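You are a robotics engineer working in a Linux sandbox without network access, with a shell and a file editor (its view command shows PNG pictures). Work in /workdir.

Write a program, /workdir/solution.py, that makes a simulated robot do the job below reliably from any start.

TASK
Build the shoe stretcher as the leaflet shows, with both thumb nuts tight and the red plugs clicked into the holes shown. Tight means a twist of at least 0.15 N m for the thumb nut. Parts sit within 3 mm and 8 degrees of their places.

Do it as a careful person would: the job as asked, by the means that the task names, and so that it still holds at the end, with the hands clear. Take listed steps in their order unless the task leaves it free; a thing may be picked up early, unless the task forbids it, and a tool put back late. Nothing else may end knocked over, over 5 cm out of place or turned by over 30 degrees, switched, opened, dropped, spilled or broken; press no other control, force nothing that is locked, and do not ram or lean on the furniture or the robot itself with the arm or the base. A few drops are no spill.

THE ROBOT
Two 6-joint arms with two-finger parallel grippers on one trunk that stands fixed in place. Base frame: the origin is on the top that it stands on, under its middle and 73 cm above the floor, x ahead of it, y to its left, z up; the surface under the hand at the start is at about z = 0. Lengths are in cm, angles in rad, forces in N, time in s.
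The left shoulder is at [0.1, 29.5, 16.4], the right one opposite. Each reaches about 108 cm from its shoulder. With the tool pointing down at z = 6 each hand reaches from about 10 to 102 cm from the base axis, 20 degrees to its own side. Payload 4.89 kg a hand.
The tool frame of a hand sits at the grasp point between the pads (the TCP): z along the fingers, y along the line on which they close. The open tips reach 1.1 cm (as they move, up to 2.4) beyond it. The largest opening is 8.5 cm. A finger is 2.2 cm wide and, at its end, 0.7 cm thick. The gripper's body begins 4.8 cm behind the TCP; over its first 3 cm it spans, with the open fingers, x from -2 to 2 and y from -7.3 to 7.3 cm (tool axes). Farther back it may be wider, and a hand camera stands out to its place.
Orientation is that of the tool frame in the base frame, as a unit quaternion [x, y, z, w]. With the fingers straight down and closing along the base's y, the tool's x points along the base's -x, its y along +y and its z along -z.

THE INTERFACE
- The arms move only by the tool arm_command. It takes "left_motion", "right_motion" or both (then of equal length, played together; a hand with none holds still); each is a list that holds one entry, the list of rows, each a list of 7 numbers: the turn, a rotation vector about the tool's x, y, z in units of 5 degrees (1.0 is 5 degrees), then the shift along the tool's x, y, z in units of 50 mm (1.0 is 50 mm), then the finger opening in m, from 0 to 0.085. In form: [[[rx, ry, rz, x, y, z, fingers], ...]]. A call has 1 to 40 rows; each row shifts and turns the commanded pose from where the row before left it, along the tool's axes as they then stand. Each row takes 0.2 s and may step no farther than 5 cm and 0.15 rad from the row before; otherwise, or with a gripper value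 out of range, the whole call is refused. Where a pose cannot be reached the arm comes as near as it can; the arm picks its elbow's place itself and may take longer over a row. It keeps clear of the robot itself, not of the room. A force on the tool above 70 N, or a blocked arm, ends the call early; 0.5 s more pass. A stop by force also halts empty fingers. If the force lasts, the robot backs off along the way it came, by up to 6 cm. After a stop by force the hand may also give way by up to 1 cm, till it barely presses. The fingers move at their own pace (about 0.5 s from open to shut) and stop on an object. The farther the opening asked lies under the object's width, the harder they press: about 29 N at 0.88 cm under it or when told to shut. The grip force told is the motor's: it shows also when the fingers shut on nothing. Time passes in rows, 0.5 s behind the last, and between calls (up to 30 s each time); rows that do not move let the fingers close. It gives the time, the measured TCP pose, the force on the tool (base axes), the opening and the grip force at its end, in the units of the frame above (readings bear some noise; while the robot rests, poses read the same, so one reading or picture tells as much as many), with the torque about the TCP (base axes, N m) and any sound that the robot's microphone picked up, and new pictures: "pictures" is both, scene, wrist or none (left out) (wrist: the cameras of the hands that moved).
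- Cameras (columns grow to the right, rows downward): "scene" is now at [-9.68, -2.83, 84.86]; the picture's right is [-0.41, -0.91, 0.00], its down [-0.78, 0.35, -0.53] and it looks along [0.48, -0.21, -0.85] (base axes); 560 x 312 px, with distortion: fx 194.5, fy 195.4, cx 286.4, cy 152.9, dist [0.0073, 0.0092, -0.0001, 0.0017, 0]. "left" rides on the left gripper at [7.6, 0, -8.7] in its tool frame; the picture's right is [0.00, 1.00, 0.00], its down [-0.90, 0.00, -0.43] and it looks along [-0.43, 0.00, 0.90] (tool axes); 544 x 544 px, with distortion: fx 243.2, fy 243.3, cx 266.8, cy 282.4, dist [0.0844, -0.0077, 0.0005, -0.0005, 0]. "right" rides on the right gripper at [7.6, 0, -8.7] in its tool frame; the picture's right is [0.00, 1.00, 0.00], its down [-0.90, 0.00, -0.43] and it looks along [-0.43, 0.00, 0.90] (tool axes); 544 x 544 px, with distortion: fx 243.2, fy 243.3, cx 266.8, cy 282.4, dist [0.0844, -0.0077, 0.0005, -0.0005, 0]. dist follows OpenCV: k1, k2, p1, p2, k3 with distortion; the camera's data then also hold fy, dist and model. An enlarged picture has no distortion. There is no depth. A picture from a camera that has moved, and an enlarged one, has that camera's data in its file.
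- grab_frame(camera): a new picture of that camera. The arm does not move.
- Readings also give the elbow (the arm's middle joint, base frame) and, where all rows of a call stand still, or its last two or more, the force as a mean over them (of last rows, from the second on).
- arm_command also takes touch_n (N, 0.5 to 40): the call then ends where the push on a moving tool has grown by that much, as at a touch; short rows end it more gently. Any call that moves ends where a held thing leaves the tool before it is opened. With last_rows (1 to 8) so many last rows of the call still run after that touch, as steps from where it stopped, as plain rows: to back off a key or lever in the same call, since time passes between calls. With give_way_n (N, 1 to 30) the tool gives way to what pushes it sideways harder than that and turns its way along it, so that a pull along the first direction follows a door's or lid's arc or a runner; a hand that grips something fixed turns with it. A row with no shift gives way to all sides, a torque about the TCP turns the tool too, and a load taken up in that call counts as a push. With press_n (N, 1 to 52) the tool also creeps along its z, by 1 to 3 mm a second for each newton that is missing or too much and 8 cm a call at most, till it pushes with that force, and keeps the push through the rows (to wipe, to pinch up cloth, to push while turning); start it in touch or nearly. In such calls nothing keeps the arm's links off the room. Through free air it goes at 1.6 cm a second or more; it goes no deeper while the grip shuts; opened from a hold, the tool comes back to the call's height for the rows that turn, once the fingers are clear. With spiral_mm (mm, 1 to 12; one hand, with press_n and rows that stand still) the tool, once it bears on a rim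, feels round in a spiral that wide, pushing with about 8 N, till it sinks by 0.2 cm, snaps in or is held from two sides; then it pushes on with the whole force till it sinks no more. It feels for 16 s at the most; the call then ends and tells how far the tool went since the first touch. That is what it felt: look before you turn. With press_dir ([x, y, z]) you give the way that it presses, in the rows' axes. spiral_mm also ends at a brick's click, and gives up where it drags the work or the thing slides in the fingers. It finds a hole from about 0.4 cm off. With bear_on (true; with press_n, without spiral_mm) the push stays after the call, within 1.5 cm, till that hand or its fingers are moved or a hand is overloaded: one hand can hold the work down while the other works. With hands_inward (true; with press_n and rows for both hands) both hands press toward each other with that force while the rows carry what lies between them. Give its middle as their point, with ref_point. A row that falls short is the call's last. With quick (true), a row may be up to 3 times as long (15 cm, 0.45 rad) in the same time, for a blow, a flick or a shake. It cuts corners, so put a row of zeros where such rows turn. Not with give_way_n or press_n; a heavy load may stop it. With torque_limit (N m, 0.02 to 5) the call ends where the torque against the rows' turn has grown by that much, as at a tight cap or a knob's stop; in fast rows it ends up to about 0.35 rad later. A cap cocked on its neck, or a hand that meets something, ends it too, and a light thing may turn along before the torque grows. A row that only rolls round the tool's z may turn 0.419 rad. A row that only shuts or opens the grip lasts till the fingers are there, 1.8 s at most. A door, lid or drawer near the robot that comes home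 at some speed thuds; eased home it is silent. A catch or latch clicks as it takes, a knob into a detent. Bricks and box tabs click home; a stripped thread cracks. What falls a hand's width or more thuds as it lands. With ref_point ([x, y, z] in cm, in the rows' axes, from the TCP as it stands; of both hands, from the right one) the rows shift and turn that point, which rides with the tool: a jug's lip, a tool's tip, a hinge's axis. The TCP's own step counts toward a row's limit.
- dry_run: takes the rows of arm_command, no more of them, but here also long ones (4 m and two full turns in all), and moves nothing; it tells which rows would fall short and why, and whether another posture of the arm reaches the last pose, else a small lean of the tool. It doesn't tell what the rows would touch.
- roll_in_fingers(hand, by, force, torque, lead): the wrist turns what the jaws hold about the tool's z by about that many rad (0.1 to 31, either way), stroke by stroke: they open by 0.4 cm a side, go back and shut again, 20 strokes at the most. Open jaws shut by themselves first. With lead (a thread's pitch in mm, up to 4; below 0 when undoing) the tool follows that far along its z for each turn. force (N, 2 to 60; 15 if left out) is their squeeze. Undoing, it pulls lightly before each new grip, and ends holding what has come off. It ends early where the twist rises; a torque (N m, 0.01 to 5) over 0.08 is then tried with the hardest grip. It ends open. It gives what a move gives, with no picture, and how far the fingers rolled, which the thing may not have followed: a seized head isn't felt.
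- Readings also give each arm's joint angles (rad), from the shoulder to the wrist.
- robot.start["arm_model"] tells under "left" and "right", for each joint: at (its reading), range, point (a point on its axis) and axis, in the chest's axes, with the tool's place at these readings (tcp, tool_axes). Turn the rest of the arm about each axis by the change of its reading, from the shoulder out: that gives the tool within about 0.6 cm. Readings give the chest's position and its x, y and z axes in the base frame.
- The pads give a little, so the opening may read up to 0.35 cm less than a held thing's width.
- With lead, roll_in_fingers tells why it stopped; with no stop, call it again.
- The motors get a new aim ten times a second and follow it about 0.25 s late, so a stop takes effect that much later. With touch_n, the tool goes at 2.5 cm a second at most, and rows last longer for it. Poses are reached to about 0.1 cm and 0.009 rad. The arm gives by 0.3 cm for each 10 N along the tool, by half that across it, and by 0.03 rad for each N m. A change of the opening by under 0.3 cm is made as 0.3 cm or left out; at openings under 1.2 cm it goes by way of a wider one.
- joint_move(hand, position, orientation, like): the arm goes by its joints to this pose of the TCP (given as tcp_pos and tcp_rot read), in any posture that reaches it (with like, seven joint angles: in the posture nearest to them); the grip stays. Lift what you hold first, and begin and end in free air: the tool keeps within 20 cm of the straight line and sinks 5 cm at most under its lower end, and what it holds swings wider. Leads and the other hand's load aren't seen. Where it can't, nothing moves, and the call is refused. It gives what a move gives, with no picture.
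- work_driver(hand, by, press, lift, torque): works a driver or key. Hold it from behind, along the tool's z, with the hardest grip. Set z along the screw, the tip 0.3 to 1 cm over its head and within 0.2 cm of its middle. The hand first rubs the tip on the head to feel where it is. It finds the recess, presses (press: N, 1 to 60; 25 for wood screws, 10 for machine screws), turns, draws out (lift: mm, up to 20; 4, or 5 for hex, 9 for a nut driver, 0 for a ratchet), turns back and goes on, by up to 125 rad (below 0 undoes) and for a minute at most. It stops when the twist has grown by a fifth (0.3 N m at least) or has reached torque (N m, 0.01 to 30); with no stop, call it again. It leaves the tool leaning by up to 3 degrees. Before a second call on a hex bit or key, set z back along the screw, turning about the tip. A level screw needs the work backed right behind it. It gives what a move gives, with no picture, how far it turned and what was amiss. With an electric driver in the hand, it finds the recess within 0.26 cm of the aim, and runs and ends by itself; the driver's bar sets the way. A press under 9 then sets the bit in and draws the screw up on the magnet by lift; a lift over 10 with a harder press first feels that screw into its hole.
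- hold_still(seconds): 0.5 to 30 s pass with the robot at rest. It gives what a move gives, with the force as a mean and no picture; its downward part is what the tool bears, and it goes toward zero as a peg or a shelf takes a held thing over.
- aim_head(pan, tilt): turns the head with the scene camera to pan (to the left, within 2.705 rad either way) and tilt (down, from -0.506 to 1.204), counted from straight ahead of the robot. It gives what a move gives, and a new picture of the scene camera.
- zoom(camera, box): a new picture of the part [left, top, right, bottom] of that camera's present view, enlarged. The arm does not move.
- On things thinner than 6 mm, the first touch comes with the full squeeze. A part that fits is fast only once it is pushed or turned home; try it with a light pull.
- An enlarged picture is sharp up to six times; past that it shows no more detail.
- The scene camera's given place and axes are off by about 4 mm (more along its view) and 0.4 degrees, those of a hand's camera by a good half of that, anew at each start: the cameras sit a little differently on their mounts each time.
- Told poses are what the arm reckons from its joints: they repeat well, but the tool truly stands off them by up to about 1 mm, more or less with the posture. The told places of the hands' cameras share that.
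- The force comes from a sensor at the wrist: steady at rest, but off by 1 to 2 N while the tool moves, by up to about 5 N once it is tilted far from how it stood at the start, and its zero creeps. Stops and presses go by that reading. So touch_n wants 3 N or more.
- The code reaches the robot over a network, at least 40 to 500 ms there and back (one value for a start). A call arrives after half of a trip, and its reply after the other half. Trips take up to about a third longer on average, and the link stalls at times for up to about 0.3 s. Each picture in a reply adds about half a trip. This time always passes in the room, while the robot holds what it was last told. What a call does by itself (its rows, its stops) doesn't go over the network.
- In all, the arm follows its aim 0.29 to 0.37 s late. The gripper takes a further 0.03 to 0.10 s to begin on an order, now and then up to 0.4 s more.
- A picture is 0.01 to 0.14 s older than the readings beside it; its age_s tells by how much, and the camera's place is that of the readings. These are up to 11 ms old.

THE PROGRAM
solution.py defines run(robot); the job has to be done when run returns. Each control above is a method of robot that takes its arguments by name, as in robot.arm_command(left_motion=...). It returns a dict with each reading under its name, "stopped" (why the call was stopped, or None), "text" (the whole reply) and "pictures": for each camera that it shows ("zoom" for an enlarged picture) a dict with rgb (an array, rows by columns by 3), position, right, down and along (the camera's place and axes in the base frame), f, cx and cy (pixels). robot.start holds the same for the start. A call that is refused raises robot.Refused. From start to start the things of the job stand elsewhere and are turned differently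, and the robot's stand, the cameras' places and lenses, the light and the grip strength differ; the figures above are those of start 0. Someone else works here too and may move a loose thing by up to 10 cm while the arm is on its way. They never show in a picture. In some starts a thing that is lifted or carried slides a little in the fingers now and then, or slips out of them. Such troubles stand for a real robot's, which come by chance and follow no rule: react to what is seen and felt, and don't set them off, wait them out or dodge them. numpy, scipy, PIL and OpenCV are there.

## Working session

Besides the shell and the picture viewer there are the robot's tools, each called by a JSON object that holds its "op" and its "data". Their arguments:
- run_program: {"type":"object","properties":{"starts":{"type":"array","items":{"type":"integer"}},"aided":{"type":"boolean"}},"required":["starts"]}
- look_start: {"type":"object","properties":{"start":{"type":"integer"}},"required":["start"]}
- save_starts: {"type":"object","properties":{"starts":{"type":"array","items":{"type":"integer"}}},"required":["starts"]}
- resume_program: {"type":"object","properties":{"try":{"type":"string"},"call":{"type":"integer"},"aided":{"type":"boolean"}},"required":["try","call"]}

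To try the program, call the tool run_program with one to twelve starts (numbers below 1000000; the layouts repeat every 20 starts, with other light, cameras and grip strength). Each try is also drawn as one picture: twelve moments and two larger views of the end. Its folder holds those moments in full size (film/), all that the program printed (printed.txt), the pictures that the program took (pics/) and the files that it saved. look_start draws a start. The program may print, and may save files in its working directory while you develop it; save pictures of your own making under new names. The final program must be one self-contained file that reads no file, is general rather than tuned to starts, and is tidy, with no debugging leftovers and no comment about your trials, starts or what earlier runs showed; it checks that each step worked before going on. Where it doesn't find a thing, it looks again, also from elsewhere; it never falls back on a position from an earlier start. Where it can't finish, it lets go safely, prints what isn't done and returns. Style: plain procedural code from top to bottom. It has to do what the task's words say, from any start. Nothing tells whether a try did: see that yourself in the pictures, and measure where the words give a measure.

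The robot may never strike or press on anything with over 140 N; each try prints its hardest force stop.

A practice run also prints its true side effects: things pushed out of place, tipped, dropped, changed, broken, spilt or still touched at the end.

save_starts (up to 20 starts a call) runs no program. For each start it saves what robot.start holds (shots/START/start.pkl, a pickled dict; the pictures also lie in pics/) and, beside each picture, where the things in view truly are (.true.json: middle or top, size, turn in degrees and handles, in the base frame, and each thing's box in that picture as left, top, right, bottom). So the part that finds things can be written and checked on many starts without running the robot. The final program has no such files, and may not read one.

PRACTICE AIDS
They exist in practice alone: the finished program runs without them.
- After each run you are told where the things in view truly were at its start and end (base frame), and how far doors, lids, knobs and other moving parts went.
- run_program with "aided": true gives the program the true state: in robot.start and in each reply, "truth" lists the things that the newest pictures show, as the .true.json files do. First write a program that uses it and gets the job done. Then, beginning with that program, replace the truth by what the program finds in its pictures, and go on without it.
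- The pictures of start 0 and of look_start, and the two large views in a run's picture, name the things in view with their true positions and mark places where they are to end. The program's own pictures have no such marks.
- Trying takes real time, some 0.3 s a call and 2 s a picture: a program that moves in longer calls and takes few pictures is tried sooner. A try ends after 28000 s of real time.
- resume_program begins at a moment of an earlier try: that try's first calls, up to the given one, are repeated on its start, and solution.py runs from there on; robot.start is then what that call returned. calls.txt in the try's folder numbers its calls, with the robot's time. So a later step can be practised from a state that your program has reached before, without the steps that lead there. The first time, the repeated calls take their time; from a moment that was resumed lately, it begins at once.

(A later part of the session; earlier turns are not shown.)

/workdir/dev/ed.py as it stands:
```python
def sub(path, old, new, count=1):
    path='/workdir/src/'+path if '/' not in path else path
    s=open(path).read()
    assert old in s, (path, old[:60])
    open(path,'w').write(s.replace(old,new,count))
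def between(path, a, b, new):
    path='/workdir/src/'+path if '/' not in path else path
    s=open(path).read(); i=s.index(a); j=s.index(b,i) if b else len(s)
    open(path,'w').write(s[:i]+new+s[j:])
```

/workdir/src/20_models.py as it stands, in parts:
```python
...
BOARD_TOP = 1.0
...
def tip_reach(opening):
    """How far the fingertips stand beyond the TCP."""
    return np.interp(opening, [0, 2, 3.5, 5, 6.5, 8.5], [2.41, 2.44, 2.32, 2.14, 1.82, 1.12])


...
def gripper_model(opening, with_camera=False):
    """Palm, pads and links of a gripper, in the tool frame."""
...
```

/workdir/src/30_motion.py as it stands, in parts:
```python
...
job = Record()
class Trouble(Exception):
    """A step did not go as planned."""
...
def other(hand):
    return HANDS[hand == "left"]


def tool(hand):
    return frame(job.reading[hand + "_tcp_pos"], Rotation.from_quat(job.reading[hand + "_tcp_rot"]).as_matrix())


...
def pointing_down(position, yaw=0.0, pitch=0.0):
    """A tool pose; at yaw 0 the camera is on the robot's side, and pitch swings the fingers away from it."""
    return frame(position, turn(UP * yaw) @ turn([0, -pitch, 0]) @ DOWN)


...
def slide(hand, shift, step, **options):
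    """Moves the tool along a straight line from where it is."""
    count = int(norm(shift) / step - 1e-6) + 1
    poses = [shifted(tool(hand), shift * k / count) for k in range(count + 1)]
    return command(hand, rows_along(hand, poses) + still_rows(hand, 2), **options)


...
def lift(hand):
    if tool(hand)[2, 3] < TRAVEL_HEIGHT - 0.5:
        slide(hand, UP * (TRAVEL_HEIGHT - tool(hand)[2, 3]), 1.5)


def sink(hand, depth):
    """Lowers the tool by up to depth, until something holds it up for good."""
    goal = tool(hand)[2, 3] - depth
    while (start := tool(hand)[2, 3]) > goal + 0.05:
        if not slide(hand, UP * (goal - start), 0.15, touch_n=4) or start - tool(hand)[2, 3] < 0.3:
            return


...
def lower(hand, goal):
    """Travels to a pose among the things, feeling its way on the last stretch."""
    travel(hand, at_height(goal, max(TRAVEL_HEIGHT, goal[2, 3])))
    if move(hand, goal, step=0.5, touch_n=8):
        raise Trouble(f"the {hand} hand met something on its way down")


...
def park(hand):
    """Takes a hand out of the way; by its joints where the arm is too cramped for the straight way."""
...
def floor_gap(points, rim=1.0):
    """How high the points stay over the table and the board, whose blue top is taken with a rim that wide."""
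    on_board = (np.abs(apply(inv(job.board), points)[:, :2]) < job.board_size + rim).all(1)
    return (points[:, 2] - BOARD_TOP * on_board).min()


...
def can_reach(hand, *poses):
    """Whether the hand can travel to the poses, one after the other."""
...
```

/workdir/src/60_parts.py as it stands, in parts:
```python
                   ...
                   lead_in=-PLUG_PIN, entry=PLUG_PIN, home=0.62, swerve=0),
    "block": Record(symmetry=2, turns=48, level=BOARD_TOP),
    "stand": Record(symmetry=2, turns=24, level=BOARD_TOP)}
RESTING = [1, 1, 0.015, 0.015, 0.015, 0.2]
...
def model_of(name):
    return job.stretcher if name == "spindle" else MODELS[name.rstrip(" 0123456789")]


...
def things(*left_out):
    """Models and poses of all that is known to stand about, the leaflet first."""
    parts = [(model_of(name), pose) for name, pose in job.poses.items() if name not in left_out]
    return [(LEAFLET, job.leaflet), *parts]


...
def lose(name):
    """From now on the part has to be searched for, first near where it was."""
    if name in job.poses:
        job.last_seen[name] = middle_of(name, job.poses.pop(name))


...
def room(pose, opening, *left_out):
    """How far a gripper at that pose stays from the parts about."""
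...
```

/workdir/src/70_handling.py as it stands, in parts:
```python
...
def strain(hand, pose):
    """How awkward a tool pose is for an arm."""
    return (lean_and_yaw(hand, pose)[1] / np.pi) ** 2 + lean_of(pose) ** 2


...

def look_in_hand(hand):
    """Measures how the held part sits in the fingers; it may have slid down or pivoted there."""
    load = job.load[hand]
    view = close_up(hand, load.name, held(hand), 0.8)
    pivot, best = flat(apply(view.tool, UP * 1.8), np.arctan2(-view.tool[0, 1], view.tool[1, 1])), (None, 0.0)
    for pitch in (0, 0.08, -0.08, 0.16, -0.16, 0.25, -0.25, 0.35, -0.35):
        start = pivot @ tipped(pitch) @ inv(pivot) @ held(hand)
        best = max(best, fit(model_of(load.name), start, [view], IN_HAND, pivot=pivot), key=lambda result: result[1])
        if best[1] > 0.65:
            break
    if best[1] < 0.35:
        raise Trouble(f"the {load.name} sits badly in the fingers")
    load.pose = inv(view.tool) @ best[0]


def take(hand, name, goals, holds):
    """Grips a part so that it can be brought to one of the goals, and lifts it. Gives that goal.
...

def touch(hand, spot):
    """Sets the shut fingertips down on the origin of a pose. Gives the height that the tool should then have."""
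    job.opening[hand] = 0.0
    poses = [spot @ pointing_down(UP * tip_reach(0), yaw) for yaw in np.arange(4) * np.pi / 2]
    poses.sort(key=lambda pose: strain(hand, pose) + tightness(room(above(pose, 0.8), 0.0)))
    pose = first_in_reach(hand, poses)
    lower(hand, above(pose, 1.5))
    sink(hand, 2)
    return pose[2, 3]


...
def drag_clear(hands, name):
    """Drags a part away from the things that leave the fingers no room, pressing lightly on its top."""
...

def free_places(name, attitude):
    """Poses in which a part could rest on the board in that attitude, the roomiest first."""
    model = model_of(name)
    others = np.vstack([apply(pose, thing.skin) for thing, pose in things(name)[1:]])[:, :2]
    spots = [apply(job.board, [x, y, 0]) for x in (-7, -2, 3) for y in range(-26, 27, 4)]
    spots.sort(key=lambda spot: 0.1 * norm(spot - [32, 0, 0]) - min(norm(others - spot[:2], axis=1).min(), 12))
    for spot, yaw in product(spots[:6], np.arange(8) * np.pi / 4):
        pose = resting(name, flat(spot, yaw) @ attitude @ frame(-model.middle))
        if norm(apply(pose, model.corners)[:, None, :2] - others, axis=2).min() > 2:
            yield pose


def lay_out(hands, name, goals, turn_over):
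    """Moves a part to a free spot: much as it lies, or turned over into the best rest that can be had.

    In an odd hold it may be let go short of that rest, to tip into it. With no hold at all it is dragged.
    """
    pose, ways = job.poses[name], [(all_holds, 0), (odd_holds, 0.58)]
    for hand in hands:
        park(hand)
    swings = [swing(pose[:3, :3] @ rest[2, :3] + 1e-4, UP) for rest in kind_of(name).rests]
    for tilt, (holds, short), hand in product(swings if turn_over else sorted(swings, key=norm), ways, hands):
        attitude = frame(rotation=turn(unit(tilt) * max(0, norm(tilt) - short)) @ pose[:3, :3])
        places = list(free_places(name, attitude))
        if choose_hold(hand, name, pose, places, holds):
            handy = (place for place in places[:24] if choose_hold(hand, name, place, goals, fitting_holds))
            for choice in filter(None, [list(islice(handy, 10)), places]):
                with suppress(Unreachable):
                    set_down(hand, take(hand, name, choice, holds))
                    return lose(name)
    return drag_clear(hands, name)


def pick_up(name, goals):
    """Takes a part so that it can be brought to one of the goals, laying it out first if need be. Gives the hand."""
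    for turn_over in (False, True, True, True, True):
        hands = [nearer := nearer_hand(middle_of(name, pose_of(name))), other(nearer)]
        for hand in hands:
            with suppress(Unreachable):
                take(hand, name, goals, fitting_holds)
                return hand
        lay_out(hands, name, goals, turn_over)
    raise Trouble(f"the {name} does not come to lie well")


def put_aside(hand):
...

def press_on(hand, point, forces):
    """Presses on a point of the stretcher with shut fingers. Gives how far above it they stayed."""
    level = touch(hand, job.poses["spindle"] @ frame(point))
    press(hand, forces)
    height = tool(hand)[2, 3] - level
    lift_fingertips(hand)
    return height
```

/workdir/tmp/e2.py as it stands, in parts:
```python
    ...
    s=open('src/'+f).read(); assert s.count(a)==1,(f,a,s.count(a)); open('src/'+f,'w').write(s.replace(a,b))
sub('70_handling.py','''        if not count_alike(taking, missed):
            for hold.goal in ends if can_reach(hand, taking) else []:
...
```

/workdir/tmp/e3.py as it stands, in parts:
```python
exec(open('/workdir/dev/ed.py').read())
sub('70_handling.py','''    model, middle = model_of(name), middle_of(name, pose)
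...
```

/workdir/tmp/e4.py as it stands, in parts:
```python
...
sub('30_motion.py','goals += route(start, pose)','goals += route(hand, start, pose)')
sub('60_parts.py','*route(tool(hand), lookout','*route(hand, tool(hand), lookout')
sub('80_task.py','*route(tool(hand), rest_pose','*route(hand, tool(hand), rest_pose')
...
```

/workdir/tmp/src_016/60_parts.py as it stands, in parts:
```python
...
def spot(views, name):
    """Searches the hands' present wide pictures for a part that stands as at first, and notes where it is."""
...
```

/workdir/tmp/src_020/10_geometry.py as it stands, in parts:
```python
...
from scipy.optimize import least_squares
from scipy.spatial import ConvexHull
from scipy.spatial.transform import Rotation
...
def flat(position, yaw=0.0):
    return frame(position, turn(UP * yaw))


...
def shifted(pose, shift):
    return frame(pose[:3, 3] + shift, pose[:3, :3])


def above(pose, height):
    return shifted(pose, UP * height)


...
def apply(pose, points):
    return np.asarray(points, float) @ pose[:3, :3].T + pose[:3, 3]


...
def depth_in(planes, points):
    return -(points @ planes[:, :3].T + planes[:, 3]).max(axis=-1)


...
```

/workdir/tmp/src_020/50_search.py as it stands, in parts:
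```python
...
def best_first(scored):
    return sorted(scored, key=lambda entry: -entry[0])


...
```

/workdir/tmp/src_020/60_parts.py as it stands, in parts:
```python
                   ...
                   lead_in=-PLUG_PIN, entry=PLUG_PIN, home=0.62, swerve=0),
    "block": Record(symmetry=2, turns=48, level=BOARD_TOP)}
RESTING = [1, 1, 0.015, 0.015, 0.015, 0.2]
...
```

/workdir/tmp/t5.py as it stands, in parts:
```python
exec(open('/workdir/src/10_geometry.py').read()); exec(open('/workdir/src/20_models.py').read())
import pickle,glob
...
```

```bash
cd /workdir && python - <<'E'
exec(open('dev/ed.py').read())
between('70_handling.py','def touch(hand','def free_places','''def intrusion(points, *left_out):
    """How deep points reach into the board or the things about."""
    return max(-floor_gap(points), *(depth_in(planes, apply(inv(pose), points)).max()
                                     for model, pose in things(*left_out) for planes in model.planes))


def pushes(name):
    """The ways to push a part with shut fingertips: how free it then lies, the tool's pose behind it, the stroke."""
    points = apply(job.poses[name], model_of(name).point)
    middle, low, high = points.mean(0), points[:, 2].min(), points[:, 2].max()
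    crowd = np.vstack([apply(pose, model.skin) for model, pose in things(name)])
    crowd = KDTree(crowd[crowd[:, 2] > low + 0.3, :2])
    for yaw, height in product(np.arange(24) * np.pi / 12, np.arange(low + 0.04, high - 0.2, 0.6)):
        lane = flat([*middle[:2], height], yaw)
        x, y, z = apply(inv(lane), points).T
        if (ahead := (np.abs(x) < 1.1) & (z > 0.15)).any():
            start, way = lane @ pointing_down([0, (y - z / 2)[ahead].min() - 1.3, tip_reach(0)]), lane[:3, 1]
            for length in range(7):
                pose, moved = shifted(start, length * way), points + max(0, length - 0.7) * way
                fingers = apply(pose, gripper_model(0).corners)
                if floor_gap(fingers) < 0 or room(pose, 0, name) < 0.02 or intrusion(moved, name) > 0.25:
                    break
                if length > 2:
                    outward = norm(moved.mean(0) - job.board[:3, 3])
                    freedom = min(crowd.query(moved[:, :2])[0].min(), 2.5) - 0.05 * outward - 0.1 * height
                    yield freedom, start, length * way


def push_clear(hands, name):
    """Pushes a part that the fingers cannot get around to where it has more room."""
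    for hand in hands:
        park(hand)
    for (_, start, stroke), hand in product(best_first(pushes(name)), hands):
        start = min(start, start @ flat([0, 0, 0], np.pi), key=lambda pose: strain(hand, pose))
        if can_reach(hand, start, shifted(start, stroke)):
            job.opening[hand] = 0.0
            lower(hand, above(start, 0.8))
            sink(hand, tool(hand)[2, 3] - start[2, 3])
            slide(hand, stroke, 0.3, touch_n=10)
            lift(hand)
            job.opening[hand] = 6.0
            return lose(name)
    raise Trouble(f"neither hand can get at the {name}")


''')
sub('70_handling.py','With no hold at all it is dragged.','With no hold at all it is pushed.')
sub('70_handling.py','return drag_clear(hands, name)','return push_clear(hands, name)')
sub('70_handling.py','''other(nearer)]
        for hand in hands:
            with suppress(Unreachable):
                take(hand, name, goals, fitting_holds)
                return hand
        lay_out(''','''other(nearer)]
        if len(job.tried) > 2:
            job.tried.clear()
            push_clear(hands, name)
        for hand in hands:
            with suppress(Unreachable):
                take(hand, name, goals, fitting_holds)
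                return hand
        lay_out(''')
sub('70_handling.py','''    """Takes a part so that it can be brought to one of the goals, laying it out first if need be. Gives the hand."""
''','''    """Takes a part so that it can be brought to one of the goals. Gives the hand.

    Where it lies badly it is laid out first; after three failed grips in a row it is pushed to another spot.
    """
''')
sub('70_handling.py','''    look_in_hand(hand)
    return hold.goal
''','''    look_in_hand(hand)
    job.tried.clear()
    return hold.goal
''')
old=open('tmp/src_020/70_handling.py').read()
between('70_handling.py','def press_on','',old[old.index('def press_on'):])
sub('10_geometry.py','import ConvexHull','import ConvexHull, KDTree')
sub('60_parts.py''','''    "block": Record(symmetry=2, turns=48, level=BOARD_TOP),
    "stand": Record(symmetry=2, turns=24, level=BOARD_TOP)}''','''    "block": Record(symmetry=2, turns=48, level=BOARD_TOP)}''') if False else None
E
echo done; grep -n '"stand"' src/*.py; grep -n "KDTree" src/*.py
```

```text
done
src/20_models.py:82:          "stand": shape([(box((-0.8, 0.8), (-2.2, 2.2), (0, 0.7)), WOOD, 1)])}
src/60_parts.py:51:    "stand": Record(symmetry=2, turns=24, level=BOARD_TOP)}
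src/80_task.py:15:    job.poses["stand"] = flat([*pose_of("plate")[:2, 3], BOARD_TOP], yaw_of(pose_of("plate")))
src/10_geometry.py:15:from scipy.spatial import ConvexHull, KDTree
src/70_handling.py:210:    crowd = KDTree(crowd[crowd[:, 2] > low + 0.3, :2])
```

```bash
cd /workdir && ls && wc -l src/*.py && cat mk.sh && diff -ru tmp/src_020 src
```

```text
__pycache__
dev
mk.sh
pics
runs
shots
solution.py
src
start0
tmp
  198 src/10_geometry.py
  102 src/20_models.py
  225 src/30_motion.py
  183 src/40_fitting.py
  124 src/50_search.py
  377 src/60_parts.py
  461 src/70_handling.py
  208 src/80_task.py
 1878 total
#!/bin/bash
# usage: mk.sh [extra files]  -> solution.py
cd /workdir; cat src/*.py "$@" > solution.py; python -m py_compile solution.py && wc -l solution.py
diff -ru tmp/src_020/10_geometry.py src/10_geometry.py
--- tmp/src_020/10_geometry.py	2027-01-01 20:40:10.029164417 +0000
+++ src/10_geometry.py	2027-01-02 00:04:29.410991554 +0000
@@ -12,7 +12,7 @@
 import numpy as np
 from numpy.linalg import inv, norm
 from scipy.optimize import least_squares
-from scipy.spatial import ConvexHull
+from scipy.spatial import ConvexHull, KDTree
 from scipy.spatial.transform import Rotation
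 
 # ---------------------------------------------------------------- poses
diff -ru tmp/src_020/20_models.py src/20_models.py
--- tmp/src_020/20_models.py	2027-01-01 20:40:10.029193997 +0000
+++ src/20_models.py	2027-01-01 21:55:28.216940084 +0000
@@ -78,7 +78,8 @@
 
 MODELS = {"spindle": spindle_model(), "left half": half_model(1), "right half": half_model(-1), "heel": heel_model(),
           "plate": plate_model(), "nut": nut_model(), "plug": plug_model(),
-          "block": shape([(box((-7, 7), (-2.5, 2.5), (0, 1.8)), WOOD, 1)])}
+          "block": shape([(box((-7, 7), (-2.5, 2.5), (0, 1.8)), WOOD, 1)]),
+          "stand": shape([(box((-0.8, 0.8), (-2.2, 2.2), (0, 0.7)), WOOD, 1)])}
 LEAFLET = obstacle([np.array([(x, y, z) for x, z in [(0, 0), (15.3, 26.5), (19.3, 0)] for y in (-21.5, 21.5)])])
 DRAWING = np.array([4.0, -15.0, 7.0])
 
diff -ru tmp/src_020/30_motion.py src/30_motion.py
--- tmp/src_020/30_motion.py	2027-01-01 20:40:10.029133237 +0000
+++ src/30_motion.py	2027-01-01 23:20:41.704529153 +0000
@@ -181,13 +181,12 @@
                                        like=list(job.robot.start[hand + "_joint angles"]))
 
 
-def arm_outline(hand, pose, opening):
-    """Outer points of the gripper, the camera and, with a margin, the wrist."""
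+def wrist_joints(hand, pose):
+    """Points along the middle of the wrist, from the tool's axis to the end of the forearm."""
     wrist = apply(pose, [0, 0, -24])
     outward = turn(UP * easy_yaw(hand, wrist))[:, 1]
     bend = wrist - 10 * unit(np.cross(pose[:3, 2], outward))
-    return np.vstack([apply(pose, gripper_model(opening, True).corners),
-                      around([wrist, bend, bend + 13 * SIDE[hand] * outward], 9)])
+    return np.array([wrist, *(bend + length * SIDE[hand] * outward for length in (0, 6.5, 13))])
 
 
 def floor_gap(points, rim=1.0):
@@ -197,9 +196,12 @@
 
 
 def keeps_clear(hand, pose, opening=2.0):
-    """Whether the hand at that pose stays off the leaflet and the table."""
-    points = arm_outline(hand, pose, opening)
-    return floor_gap(points) > -0.5 and depth_in(LEAFLET.planes[0], apply(inv(job.leaflet), points)).max() < -1.5
+    """Whether the hand at that pose stays off the leaflet and the table, and its wrist off the parts as well."""
+    joints = wrist_joints(hand, pose)
+    points = np.vstack([apply(pose, gripper_model(opening, True).corners), around(joints, 9)])
+    if floor_gap(points) < -0.5 or depth_in(LEAFLET.planes[0], apply(inv(job.leaflet), points)).max() > -1.5:
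+        return False
+    return all(norm(apply(place, model.corners) - joints[:, None], axis=2).min() > 10.5 for model, place in things())
 
 
 def can_reach(hand, *poses):
diff -ru tmp/src_020/60_parts.py src/60_parts.py
--- tmp/src_020/60_parts.py	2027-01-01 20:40:10.029061717 +0000
+++ src/60_parts.py	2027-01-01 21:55:28.218942256 +0000
@@ -47,7 +47,8 @@
                    symmetry=12, turns=18, level=1.9, rests=tilts([0.98, np.pi / 2, 2.05, np.pi]),
                    tilts=tilts(np.linspace(0, np.pi, 11)),
                    lead_in=-PLUG_PIN, entry=PLUG_PIN, home=0.62, swerve=0),
-    "block": Record(symmetry=2, turns=48, level=BOARD_TOP)}
+    "block": Record(symmetry=2, turns=48, level=BOARD_TOP),
+    "stand": Record(symmetry=2, turns=24, level=BOARD_TOP)}
 RESTING = [1, 1, 0.015, 0.015, 0.015, 0.2]
 LYING = [1, 1, 0.2, 0.02, 0.02, 0.2]
 ANYHOW = [1, 1, 0.6, 0.2, 0.2, 0.3]
@@ -144,6 +145,13 @@
     return quality * np.sqrt(match @ seen / max(seen.sum(), len(views) / 2)), pose
 
 
+def is_taken(name, pose):
+    """Whether a like part is already fitted at that place."""
+    return "spindle" in job.poses and any(
+        norm(middle_of(fitted, job.poses["spindle"] @ seat) - middle_of(name, pose)) < 1.2
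+        for fitted, seat in job.seats.items() if kind_of(fitted) is kind_of(name))
+
+
 def search(views, name, attitudes, levels, spread, near=None, each=6):
     """Where pictures may show a part, near a point or anywhere about the board: (score, pose), best first.
 
@@ -158,7 +166,8 @@
     found = [(0.0, cover, pose) for cover, pose in found]
     for kept in (len(found), len(found) // 12 + 2, 2):
         judged = [(cover, *judge(views, name, pose, spread)) for _, cover, pose in found[:kept]]
-        found = best_first([(score * np.sqrt(cover), cover, pose) for cover, score, pose in judged] + found[kept:])
+        scored = [(score * np.sqrt(cover), cover, pose) for cover, score, pose in judged if not is_taken(name, pose)]
+        found = best_first(scored + found[kept:])
     return [(score, pose) for score, _, pose in found]
 
 
diff -ru tmp/src_020/70_handling.py src/70_handling.py
--- tmp/src_020/70_handling.py	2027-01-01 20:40:10.029015947 +0000
+++ src/70_handling.py	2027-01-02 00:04:29.409471783 +0000
@@ -51,7 +51,7 @@
         between, outward = np.abs(x) < 1, normals @ axes[:3, 1]
         low, high = y[between].min().round(1), y[between].max().round(1)
         sides = [z[between & (abs(y - end) < 0.2) & (sign * outward > 0.94)] for end, sign in [(low, -1), (high, 1)]]
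-        if high - low < 6.5 and all(map(len, sides)):
+        if high - low < 5.6 and all(map(len, sides)):
             top, bottom = max(map(min, sides)), min(map(max, sides))
             spot = axes @ frame([0, (low + high) / 2, min(top + 0.3, (top + bottom) / 2)])
             off_centre = norm(((pose @ spot)[:3, 3] - middle)[:2])
@@ -70,10 +70,12 @@
     lowest = hold.pose @ hold.grip
     outline = np.vstack([gripper_model(hold.width + spare, True).corners for spare in (0, 1.8)])
     floor = min(0.05, floor_gap(apply(lowest, outline)))
-    for rise in np.array([0.05, 0.2, 0.35, 0.47]) - floor:
+    for rise in np.array([0.05, 0.2, 0.35, 0.47, 0.6]) - floor:
         depth = hold.depth + rise * lowest[2, 2]
         if rise > 1 or depth < 0.06:
             break
+        if room(above(lowest, rise), hold.width, name) < 0.02:
+            continue
         spaces = [(room(above(lowest, rise), hold.width + spare, name), spare) for spare in (1.8, 1.1, 0.5)]
         if costs := [(1.8 - spare + tightness(space), spare) for space, spare in spaces if space > 0.02]:
             cost, spare = min(costs)
@@ -168,6 +170,7 @@
     slide(hand, UP * 1.5, 0.4)
     lift(hand)
     look_in_hand(hand)
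+    job.tried.clear()
     return hold.goal
 
 
@@ -193,6 +196,51 @@
     let_go(hand, 1.2)
 
 
+def intrusion(points, *left_out):
+    """How deep points reach into the board or the things about."""
+    return max(-floor_gap(points), *(depth_in(planes, apply(inv(pose), points)).max()
+                                     for model, pose in things(*left_out) for planes in model.planes))
+
+
+def pushes(name):
+    """The ways to push a part with shut fingertips: how free it then lies, the tool's pose behind it, the stroke."""
+    points = apply(job.poses[name], model_of(name).point)
+    middle, low, high = points.mean(0), points[:, 2].min(), points[:, 2].max()
+    crowd = np.vstack([apply(pose, model.skin) for model, pose in things(name)])
+    crowd = KDTree(crowd[crowd[:, 2] > low + 0.3, :2])
+    for yaw, height in product(np.arange(24) * np.pi / 12, np.arange(low + 0.04, high - 0.2, 0.6)):
+        lane = flat([*middle[:2], height], yaw)
+        x, y, z = apply(inv(lane), points).T
+        if (ahead := (np.abs(x) < 1.1) & (z > 0.15)).any():
+            start, way = lane @ pointing_down([0, (y - z / 2)[ahead].min() - 1.3, tip_reach(0)]), lane[:3, 1]
+            for length in range(7):
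+                pose, moved = shifted(start, length * way), points + max(0, length - 0.7) * way
+                fingers = apply(pose, gripper_model(0).corners)
+                if floor_gap(fingers) < 0 or room(pose, 0, name) < 0.02 or intrusion(moved, name) > 0.25:
+                    break
+                if length > 2:
+                    outward = norm(moved.mean(0) - job.board[:3, 3])
+                    freedom = min(crowd.query(moved[:, :2])[0].min(), 2.5) - 0.05 * outward - 0.1 * height
+                    yield freedom, start, length * way
+
+
+def push_clear(hands, name):
+    """Pushes a part that the fingers cannot get around to where it has more room."""
+    for hand in hands:
+        park(hand)
+    for (_, start, stroke), hand in product(best_first(pushes(name)), hands):
+        start = min(start, start @ flat([0, 0, 0], np.pi), key=lambda pose: strain(hand, pose))
+        if can_reach(hand, start, shifted(start, stroke)):
+            job.opening[hand] = 0.0
+            lower(hand, above(start, 0.8))
+            sink(hand, tool(hand)[2, 3] - start[2, 3])
+            slide(hand, stroke, 0.3, touch_n=10)
+            lift(hand)
+            job.opening[hand] = 6.0
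+            return lose(name)
+    raise Trouble(f"neither hand can get at the {name}")
+
+
 def free_places(name, attitude):
     """Poses in which a part could rest on the board in that attitude, the roomiest first."""
     model = model_of(name)
@@ -208,7 +256,7 @@
 def lay_out(hands, name, goals, turn_over):
     """Moves a part to a free spot: much as it lies, or turned over into the best rest that can be had.
 
-    In an odd hold it may be let go short of that rest, to tip into it.
+    In an odd hold it may be let go short of that rest, to tip into it. With no hold at all it is pushed.
     """
     pose, ways = job.poses[name], [(all_holds, 0), (odd_holds, 0.58)]
     for hand in hands:
@@ -222,15 +270,20 @@
             for choice in filter(None, [list(islice(handy, 10)), places]):
                 with suppress(Unreachable):
                     set_down(hand, take(hand, name, choice, holds))
-                    lose(name)
-                    return
-    raise Trouble(f"neither hand can take the {name}")
+                    return lose(name)
+    return push_clear(hands, name)
 
 
 def pick_up(name, goals):
-    """Takes a part so that it can be brought to one of the goals, laying it out first if need be. Gives the hand."""
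+    """Takes a part so that it can be brought to one of the goals. Gives the hand.
+
+    Where it lies badly it is laid out first; after three failed grips in a row it is pushed to another spot.
+    """
     for turn_over in (False, True, True, True, True):
         hands = [nearer := nearer_hand(middle_of(name, pose_of(name))), other(nearer)]
+        if len(job.tried) > 2:
+            job.tried.clear()
+            push_clear(hands, name)
         for hand in hands:
             with suppress(Unreachable):
                 take(hand, name, goals, fitting_holds)
diff -ru tmp/src_020/80_task.py src/80_task.py
--- tmp/src_020/80_task.py	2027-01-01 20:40:10.029096987 +0000
+++ src/80_task.py	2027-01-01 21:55:28.218697765 +0000
@@ -12,6 +12,7 @@
             "nut 1", "nut 2"])
     for name in PARTS:
         pose_of(name)
+    job.poses["stand"] = flat([*pose_of("plate")[:2, 3], BOARD_TOP], yaw_of(pose_of("plate")))
 
 
 def spindle_place():
```

```bash
cd /workdir && cat src/10_geometry.py src/20_models.py src/30_motion.py
```

```text
"""Builds the shoe stretcher as its leaflet shows.

The parts are found by fitting models of their shapes to the pictures of the hand cameras. Each one is gripped, measured
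in the fingers, lowered onto its seat by touch and checked there. Lengths are in cm, poses are 4 x 4 matrices.
"""
from contextlib import suppress
from functools import cache
from itertools import chain, islice, product
from types import SimpleNamespace as Record

import cv2
import numpy as np
from numpy.linalg import inv, norm
from scipy.optimize import least_squares
from scipy.spatial import ConvexHull, KDTree
from scipy.spatial.transform import Rotation

# ---------------------------------------------------------------- poses

UP = np.array([0.0, 0.0, 1.0])
DOWN = np.diag([-1.0, 1.0, -1.0])


def turn(vector):
    return Rotation.from_rotvec(vector).as_matrix()


def turn_vector(matrix):
    return Rotation.from_matrix(matrix).as_rotvec()


def frame(position=(0, 0, 0), rotation=np.eye(3)):
    pose = np.eye(4)
    pose[:3, :3], pose[:3, 3] = rotation, position
    return pose


def flat(position, yaw=0.0):
    return frame(position, turn(UP * yaw))


def nudge(vector):
    """The pose that a six-vector (shift, rotation vector) stands for."""
    return frame(vector[:3], turn(vector[3:]))


def six(pose):
    return np.r_[pose[:3, 3], turn_vector(pose[:3, :3])]


def shifted(pose, shift):
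    return frame(pose[:3, 3] + shift, pose[:3, :3])


def above(pose, height):
    return shifted(pose, UP * height)


def at_height(pose, height):
    return above(pose, height - pose[2, 3])


def apply(pose, points):
    return np.asarray(points, float) @ pose[:3, :3].T + pose[:3, 3]


def unit(vectors):
    return vectors / np.maximum(norm(vectors, axis=-1, keepdims=True), 1e-9)


def wrap(angle):
    return (angle + np.pi) % (2 * np.pi) - np.pi


def yaw_of(pose):
    return np.arctan2(pose[1, 0], pose[0, 0])


def swing(a, b):
    """The smallest rotation vector that turns direction a into direction b."""
    axis = np.cross(a, b)
    return unit(axis) * np.arctan2(norm(axis), np.dot(a, b))


def gap(a, b):
    """Distance and angle between two poses."""
    return norm(a[:3, 3] - b[:3, 3]), norm(turn_vector(a[:3, :3].T @ b[:3, :3]))


# ---------------------------------------------------------------- shapes

BLUE, WOOD, BRASS, GREY, RED, ANY = range(6)


def box(xs, ys, zs):
    return np.array([(x, y, z) for x in xs for y in ys for z in zs], float)


def around(points, margin):
    """The points, each shifted by margin along all axes."""
    points = np.reshape(points, (-1, 1, 3))
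    return (points + np.vstack([np.eye(3), -np.eye(3)]) * margin).reshape(-1, 3)


def lathe(profile, centre=(0, 0, 0), along_x=False, sides=20):
    """Points of a round body; profile lists (height, radius)."""
    angles = np.arange(sides) * 2 * np.pi / sides
    points = np.array([(r * np.cos(a), r * np.sin(a), h) for h, r in profile for a in angles])
    return (points[:, [2, 0, 1]] if along_x else points) + centre


def cut(points, normal, level):
    """Points of that part of a convex body which lies beyond a plane."""
    points = points[ConvexHull(points).vertices]
    height = points @ normal - level
    kept, lost = height >= 0, height < 0
    share = height[kept, None] / (height[kept, None] - height[lost])
    crossings = points[kept, None] + (points[lost] - points[kept, None]) * share[..., None]
    return np.vstack([points[kept], crossings.reshape(-1, 3)])


def depth_in(planes, points):
    return -(points @ planes[:, :3].T + planes[:, 3]).max(axis=-1)


def hull_edges(hull, spacing):
    """Samples of a hull's edges: point, tangent, both face normals and length."""
    samples = []
    for i, corners in enumerate(hull.simplices):
        for k, j in enumerate(hull.neighbors[i]):
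            n1, n2 = hull.equations[i, :3], hull.equations[j, :3]
            if j > i and n1 @ n2 < 0.99995:
                a, b = hull.points[np.delete(corners, k)]
                length = norm(b - a)
                count = max(1, round(length / spacing))
                samples += [(*(a + (b - a) * (s + 0.5) / count), *((b - a) / length), *n1, *n2,
                             length / count) for s in range(count)]
    return np.array(samples)


def hull_skin(hull, count):
    """Evenly spread points on a hull, with their normals."""
    corners = hull.points[hull.simplices]
    area = norm(np.cross(corners[:, 1] - corners[:, 0], corners[:, 2] - corners[:, 0]), axis=1)
    chosen = np.searchsorted(np.cumsum(area), (np.arange(count) + 0.5) / count * area.sum())
    mix = np.random.default_rng(0).dirichlet([1, 1, 1], count)
    return np.einsum("nk,nkd->nd", mix, corners[chosen]), hull.equations[chosen, :3]


def planes_of(points):
    return np.unique(ConvexHull(points).equations.round(5), axis=0)


def shape(solids, holes=(), spacing=0.25):
    """A model made of convex solids (points, shade, weight of its edges) and holes (centre, radius, 1 if on top)."""
    hulls = [ConvexHull(points) for points, _, _ in solids]
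    planes = [planes_of(points) for points, _, _ in solids]
    edges, skin = [], []
    for index, (hull, (_, shade, weight)) in enumerate(zip(hulls, solids)):
        rim = hull_edges(hull, spacing)
        spots, normals = hull_skin(hull, int(hull.area * 3) + 8)
        for neighbour in planes[:index] + planes[index + 1:]:
            point, n1, n2 = rim[:, 0:3], rim[:, 6:9], rim[:, 9:12]
            rim = rim[np.maximum(depth_in(neighbour, point + 0.06 * n1 - 0.02 * n2),
                                 depth_in(neighbour, point + 0.06 * n2 - 0.02 * n1)) < 0]
            free = depth_in(neighbour, spots + 0.03 * normals) < 0
            spots, normals = spots[free], normals[free]
        rim[:, 12] *= weight / spacing
        edges.append(rim)
        skin.append(np.column_stack([spots, normals, np.full(len(spots), shade)]))
    skin = np.vstack(skin)
    for centre, radius, side in holes:
        edges.append([(*(centre + radius * np.array([np.cos(a), np.sin(a), 0])), -np.sin(a), np.cos(a), 0,
                       *UP * side, *UP * side, 2) for a in np.arange(16) * np.pi / 8])
        skin = skin[norm(skin[:, :3] - centre, axis=1) > radius + 0.1]
    edges, corners = np.vstack(edges), np.vstack([hull.points[hull.vertices] for hull in hulls])
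    n1, n2, middle = edges[:, 6:9], edges[:, 9:12], (corners.min(0) + corners.max(0)) / 2
    return Record(solids=list(solids), holes=list(holes), planes=planes, corners=corners, middle=middle,
                  radius=norm(corners - middle, axis=1).max(), point=edges[:, 0:3], tangent=edges[:, 3:6],
                  n1=n1, n2=n2, weight=edges[:, 12], sharp=((n1 * n2).sum(1) < 0.8) | (n1 == n2).all(1),
                  skin=skin[:, :3], skin_normal=skin[:, 3:6], shade=skin[:, 6].astype(int))


def obstacle(pieces):
    """A model that only takes up room."""
    return Record(solids=[(points, ANY, 0) for points in pieces], planes=[planes_of(points) for points in pieces],
                  corners=np.vstack(pieces))


def hidden(points, eye, model, margin=-0.02):
    """Which points the model, grown by margin, hides from the eye (all in the model's frame)."""
    result = np.zeros(len(points), bool)
    for planes in model.planes:
        start = points @ planes[:, :3].T + planes[:, 3] - margin
        rate = planes[:, :3] @ eye + planes[:, 3] - margin - start
        cross = -start / np.where(np.abs(rate) < 1e-9, 1e-9, rate)
        result |= (np.where(rate < 0, cross, 0).max(1).clip(0) < np.where(rate >= 0, cross, 1).min(1).clip(max=1))
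    return result


# ---------------------------------------------------------------- the parts (cm)

BOARD_TOP = 1.0
STUD_Y, STUD_TOP = 2.1, 5.9
HEEL_PIN_X, HEEL_PIN_TOP = -9.2, 4.4
TOE_X, BUTT_X = 13.5, -18.3
KNOB = np.array([-16.3, 0, 1.56])
SEAT = 0.38
HUMP, TOE_TOP, PLATE_THICK = 4.2, 2.6, 0.3
PLUG_HOLES = [(5.8, 0.5), (8.4, 0.0), (10.9, -0.6)]
PLUG_PIN = 0.9


def spindle_model():
    """Origin between the studs at foot level, x toward the toe."""
    solids = []
    for side in (1, -1):
        solids += [(lathe([(0.3, 0.29), (5.75, 0.3), (STUD_TOP, 0.2)], (0, side * STUD_Y, 0)), GREY, 1),
                   (lathe([(0.3, 0.3), (0.82, 0.3), (1.07, 0.15)], (7, side * 2, 0)), GREY, 1)]
    return shape(solids + [
        (lathe([(2.5, 0.35), (4.2, 0.35), (HEEL_PIN_TOP, 0.23)], (HEEL_PIN_X, 0, 0)), GREY, 1),
        (box((-1.36, 1.36), (-3.09, 3.09), (0, 0.3)), GREY, 1),
        (box((6.13, 7.89), (-2.8, 2.8), (0, 0.3)), GREY, 1),
        (box((-7.62, 6.13), (-0.45, 0.45), (0, 0.3)), GREY, 1),
        (box((-10.79, -7.62), (-0.59, 0.59), (0, 2.5)), GREY, 1),
        (box((6.23, 9.17), (-0.39, 0.39), (0.49, 2.27)), BRASS, 1),
        (lathe([(-14.48, 0.36), (6.23, 0.36)], (0, 0, KNOB[2]), True), GREY, 0.3),
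        (lathe([(-18.25, 0.94), (-17.56, 1.55), (-15.06, 1.4), (-14.48, 0.5)], (0, 0, KNOB[2]), True), GREY, 0.5)])


def half_model(side):
    """Origin at the foot of the stud hole, x toward the toe; side is 1 for the left half, -1 for the right."""
    def loft(sections):
        points = []
        for x, outer, top in sections:
            wide, tall = min(1, (outer + 1.6) / 2), min(1, top / TOE_TOP)
            points += [(x, side * y, z) for y, z in [
                (-1.6, 0), (-1.6, top - 0.1), (-1.5, top), (outer - 0.55 * wide, top),
                (outer - 0.17 * wide, top - 0.42 * tall), (outer, top - 1.21 * tall), (outer, 0.89 * tall),
                (outer - 0.23 * wide, 0)]]
        return np.array(points), WOOD, 0.5

    rear = loft([(-2, 1.47, 4), (-1.6, 1.52, HUMP), (2.03, 2.03, HUMP), (4.43, 2.3, TOE_TOP)])
    toe = loft([(4.43, 2.3, TOE_TOP), (6.78, 2.32, TOE_TOP), (9.11, 1.99, TOE_TOP), (11.31, 1.21, TOE_TOP),
                (12.65, 0.32, 2.31), (13.49, -0.69, 1.54)])
    plug_holes = [((x, side * y, TOE_TOP), 0.29, 1) for x, y in PLUG_HOLES]
    return shape([rear, toe], [((0, 0, HUMP), 0.35, 1), *plug_holes])


def heel_model():
    """Origin at the foot of the hole, x toward the flat face."""
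    points = list(lathe([(4.1, 0.42)], sides=8))
    for z, r, front in [(0, 2.4, 2.1), (0.42, 2.6, 2.39), (2.22, 2.6, 2.39), (3.32, 2.46, 2.22), (3.9, 2.19, 2.02)]:
        points += [(-0.2 - r * np.sin(a), r * np.cos(a), z) for a in np.linspace(0, np.pi, 13)]
        points += [(x, side * y, z) for x, y in [(front - 0.2, r), (front, r - 0.2)] for side in (1, -1)]
    arch = [cut(np.array(points), *plane) for plane in [(UP, 2.2), ([0, 1, 0], 0.7), ([0, -1, 0], 0.7)]]
    return shape([(piece, WOOD, 0.5) for piece in arch], [((0, 0, 4.1), 0.4, 1), ((0, 0, 2.2), 0.4, -1)])


def plate_model():
    ends = np.vstack([lathe([(0, 1.4), (PLATE_THICK, 1.4)], (0, side * 1.94, 0)) for side in (1, -1)])
    return shape([(ends, BRASS, 1)], [((0, side * STUD_Y, PLATE_THICK), 0.37, 1) for side in (1, -1)])


def nut_model():
    """Origin under the hub."""
    disc, hub = lathe([(0.44, 1.16), (1.4, 1.16)], sides=36), lathe([(0, 0.65), (0.44, 0.65)])
    return shape([(disc, GREY, 1), (hub, GREY, 1)], [((0, 0, 1.4), 0.33, 1), ((0, 0, 0), 0.33, -1)])


def plug_model():
    """Origin under the head."""
    return shape([(lathe([(0, 0.85), (0.73, 0.85), (1.12, 0.66), (1.34, 0.31)], sides=28), RED, 1),
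                  (lathe([(-PLUG_PIN, 0.25), (0, 0.25)]), RED, 0.2)])


MODELS = {"spindle": spindle_model(), "left half": half_model(1), "right half": half_model(-1), "heel": heel_model(),
          "plate": plate_model(), "nut": nut_model(), "plug": plug_model(),
          "block": shape([(box((-7, 7), (-2.5, 2.5), (0, 1.8)), WOOD, 1)]),
          "stand": shape([(box((-0.8, 0.8), (-2.2, 2.2), (0, 0.7)), WOOD, 1)])}
LEAFLET = obstacle([np.array([(x, y, z) for x, z in [(0, 0), (15.3, 26.5), (19.3, 0)] for y in (-21.5, 21.5)])])
DRAWING = np.array([4.0, -15.0, 7.0])


def tip_reach(opening):
    """How far the fingertips stand beyond the TCP."""
    return np.interp(opening, [0, 2, 3.5, 5, 6.5, 8.5], [2.41, 2.44, 2.32, 2.14, 1.82, 1.12])


@cache
def gripper_model(opening, with_camera=False):
    """Palm, pads and links of a gripper, in the tool frame."""
    tip, inner = tip_reach(opening), opening / 2
    solids = [box((-3.8, 3.8), (-4.5, 4.5), (-16, -7.5)), box((-1.6, 1.6), (-4.5, 4.5), (-7.5, -5.2))]
    for mirror in ([1, 1, 1], [1, -1, 1]):
        solids.append(box((-1.1, 1.1), (inner, inner + 0.72), (tip - 3.8, tip)) * mirror)
        solids.append(np.vstack([box((-0.9, 0.9), (inner + 0.3, inner + 1.3), [tip - 0.8]),
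                                 box((-1.4, 1.4), (inner + 0.3, inner + 2.8), [tip - 4.4]),
                                 box((-2, 2), (0.3 + inner / 2, 4.8 + inner / 2), [-5.5])]) * mirror)
    return obstacle(solids + [box((4, 10.5), (-3, 3), (-12, -7))] * with_camera)


# ---------------------------------------------------------------- moving

HANDS = ("left", "right")
SIDE = {"left": 1, "right": -1}
TRAVEL_HEIGHT = 12.3
job = Record()


class Trouble(Exception):
    """A step did not go as planned."""


class Unreachable(Trouble):
    """The hand that was asked cannot get there."""


def other(hand):
    return HANDS[hand == "left"]


def tool(hand):
    return frame(job.reading[hand + "_tcp_pos"], Rotation.from_quat(job.reading[hand + "_tcp_rot"]).as_matrix())


def width(hand):
    return job.reading[hand + "_grip_width"]


def pointing_down(position, yaw=0.0, pitch=0.0):
    """A tool pose; at yaw 0 the camera is on the robot's side, and pitch swings the fingers away from it."""
    return frame(position, turn(UP * yaw) @ turn([0, -pitch, 0]) @ DOWN)


def easy_yaw(hand, position):
    """The tool yaw at which the wrist stands in the middle of its range."""
    offset = np.asarray(position)[:2] - job.arm_base[hand]
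    return np.arctan2(offset[1], offset[0]) + SIDE[hand] * np.arcsin(min(1, 13.4 / norm(offset)))


def lean_and_yaw(hand, pose):
    """A tool pose's lean from the vertical, and its yaw counted from the easy one."""
    lean = swing(UP, -pose[:3, 2])
    return lean, wrap(yaw_of(turn(-lean) @ pose[:3, :3] @ DOWN) - easy_yaw(hand, pose[:3, 3]))


def path(hand, goals, step, twist=0.135):
    """Tool poses in even steps through the goals, turning the way that the wrist allows."""
    poses = [tool(hand)]
    for goal in goals:
        start = poses[-1]
        (lean, yaw), (end_lean, end_yaw) = lean_and_yaw(hand, start), lean_and_yaw(hand, goal)
        yaw += easy_yaw(hand, start[:3, 3])
        end_yaw += easy_yaw(hand, goal[:3, 3])
        if gap(start, goal)[0] < 15 and gap(start, goal)[1] < 0.2:
            end_yaw = yaw + wrap(end_yaw - yaw)
        count = int(max(gap(start, goal)[0] / step, np.hypot(norm(end_lean - lean), end_yaw - yaw) / twist)) + 1
        poses += [frame(start[:3, 3] + (goal[:3, 3] - start[:3, 3]) * share,
                        turn(lean + (end_lean - lean) * share) @ turn(UP * (yaw + (end_yaw - yaw) * share)) @ DOWN)
                  for share in np.arange(1, count + 1) / count]
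    return poses


def rows_along(hand, poses):
    steps = [six(inv(a) @ b) for a, b in zip(poses, poses[1:])]
    return [[*map(float, step[3:] / np.radians(5)), *map(float, step[:3] / 5), float(job.opening[hand]) / 100]
            for step in steps]


def command(hand, rows, **options):
    """Plays rows on one arm; returns why it was stopped, if it was."""
    for first in range(0, len(rows), 40):
        job.reading = job.robot.arm_command(**{hand + "_motion": [rows[first:first + 40]]}, **options)
        job.clicked |= "snap" in job.reading["text"]
        if job.reading["stopped"]:
            break
    check_loads()
    return job.reading["stopped"]


def still_rows(hand, count):
    return rows_along(hand, [np.eye(4)] * (count + 1))


def move(hand, *goals, step=4.0, **options):
    return command(hand, rows_along(hand, path(hand, goals, step)) + still_rows(hand, 2), **options)


def settle(hand, goal, step=4.0, within=0.11):
    """Moves to a pose in free air and corrects what the arm is off by."""
    for _ in range(3):
        if move(hand, goal, step=step):
            raise Trouble(f"the {hand} arm was stopped: {job.reading['stopped']}")
        distance, angle = gap(tool(hand), goal)
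        if distance < within and angle < within / 11:
            return
    if distance > 0.3 + within or angle > 0.05:
        raise Trouble(f"the {hand} arm falls short")


def creep(hand, shift):
    """Shifts the tool across its axis by less than the arm's smallest step: slightly turned out, straight back."""
    x, y, _ = shift @ tool(hand)[:3, :3]
    angle = min(np.hypot(x, y) / 0.8, 0.14)
    out, turned = frame(0.8 * unit(np.array([y, -x, 0]))), flat([0, 0, 0], angle)
    aside = turned @ out @ inv(turned)
    command(hand, rows_along(hand, [np.eye(4), turned, turned @ out, aside, aside @ inv(out)]) + still_rows(hand, 3))


def slide(hand, shift, step, **options):
    """Moves the tool along a straight line from where it is."""
    count = int(norm(shift) / step - 1e-6) + 1
    poses = [shifted(tool(hand), shift * k / count) for k in range(count + 1)]
    return command(hand, rows_along(hand, poses) + still_rows(hand, 2), **options)


def set_fingers(hand, opening):
    job.opening[hand] = float(np.clip(opening, 0, 8.5))
    command(hand, still_rows(hand, 1))


def lift(hand):
    if tool(hand)[2, 3] < TRAVEL_HEIGHT - 0.5:
        slide(hand, UP * (TRAVEL_HEIGHT - tool(hand)[2, 3]), 1.5)


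def sink(hand, depth):
    """Lowers the tool by up to depth, until something holds it up for good."""
    goal = tool(hand)[2, 3] - depth
    while (start := tool(hand)[2, 3]) > goal + 0.05:
        if not slide(hand, UP * (goal - start), 0.15, touch_n=4) or start - tool(hand)[2, 3] < 0.3:
            return


def passing_height(hand, pose):
    """The height at which the tool, turned as in that pose, passes over all parts with what it holds."""
    points = gripper_model(0, True).corners
    if load := job.load[hand]:
        points = np.vstack([points, apply(load.pose, model_of(load.name).corners)])
    tops = [apply(place, model_of(name).corners)[:, 2].max() for name, place in job.poses.items()]
    return max(TRAVEL_HEIGHT, max(tops, default=0) + 1.3 - (points @ pose[2, :3]).min())


def route(hand, start, goal):
    """Way points up, across and down."""
    if norm(start[:2, 3] - goal[:2, 3]) < 1.5 and gap(start, goal)[1] < 0.2:
        return [goal]
    height = max(passing_height(hand, start), passing_height(hand, goal))
    return [at_height(start, max(height, start[2, 3])), at_height(goal, max(height, goal[2, 3])), goal]


def travel(hand, goal):
    if move(hand, *route(hand, tool(hand), goal), step=2.5 if job.load[hand] else 4.0):
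        raise Trouble(f"the {hand} arm was stopped: {job.reading['stopped']}")
    if gap(tool(hand), goal)[0] > 0.4:
        settle(hand, goal, within=0.4)


def lower(hand, goal):
    """Travels to a pose among the things, feeling its way on the last stretch."""
    travel(hand, at_height(goal, max(TRAVEL_HEIGHT, goal[2, 3])))
    if move(hand, goal, step=0.5, touch_n=8):
        raise Trouble(f"the {hand} hand met something on its way down")


def rest_pose(hand):
    """High up and turned inward, where the arm leaves the whole board to the other one."""
    return pointing_down([41, SIDE[hand] * 18, 63])


def park(hand):
    """Takes a hand out of the way; by its joints where the arm is too cramped for the straight way."""
    goal = rest_pose(hand)
    if gap(tool(hand), goal)[0] < 3:
        return
    with suppress(Trouble):
        return travel(hand, goal)
    job.reading = job.robot.joint_move(hand=hand, position=goal[:3, 3].tolist(),
                                       orientation=Rotation.from_matrix(goal[:3, :3]).as_quat().tolist(),
                                       like=list(job.robot.start[hand + "_joint angles"]))


def wrist_joints(hand, pose):
    """Points along the middle of the wrist, from the tool's axis to the end of the forearm."""
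    wrist = apply(pose, [0, 0, -24])
    outward = turn(UP * easy_yaw(hand, wrist))[:, 1]
    bend = wrist - 10 * unit(np.cross(pose[:3, 2], outward))
    return np.array([wrist, *(bend + length * SIDE[hand] * outward for length in (0, 6.5, 13))])


def floor_gap(points, rim=1.0):
    """How high the points stay over the table and the board, whose blue top is taken with a rim that wide."""
    on_board = (np.abs(apply(inv(job.board), points)[:, :2]) < job.board_size + rim).all(1)
    return (points[:, 2] - BOARD_TOP * on_board).min()


def keeps_clear(hand, pose, opening=2.0):
    """Whether the hand at that pose stays off the leaflet and the table, and its wrist off the parts as well."""
    joints = wrist_joints(hand, pose)
    points = np.vstack([apply(pose, gripper_model(opening, True).corners), around(joints, 9)])
    if floor_gap(points) < -0.5 or depth_in(LEAFLET.planes[0], apply(inv(job.leaflet), points)).max() > -1.5:
        return False
    return all(norm(apply(place, model.corners) - joints[:, None], axis=2).min() > 10.5 for model, place in things())


def can_reach(hand, *poses):
    """Whether the hand can travel to the poses, one after the other."""
    goals, start = [], tool(hand)
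    for pose in poses:
        goals += route(hand, start, pose)
        start = pose
    if any(abs(lean_and_yaw(hand, pose)[1]) > 2.9 for pose in poses):
        return False
    if not all(keeps_clear(hand, pose) for pose in path(hand, goals, 8, 0.4)[1:]):
        return False
    rows = rows_along(hand, path(hand, goals, 60, 1.0))
    return "fall short" not in job.robot.dry_run(**{hand + "_motion": [rows]})["text"]


def first_in_reach(hand, poses):
    for pose in poses:
        if can_reach(hand, pose):
            return pose
    raise Unreachable(f"the {hand} hand cannot get to its work")
```

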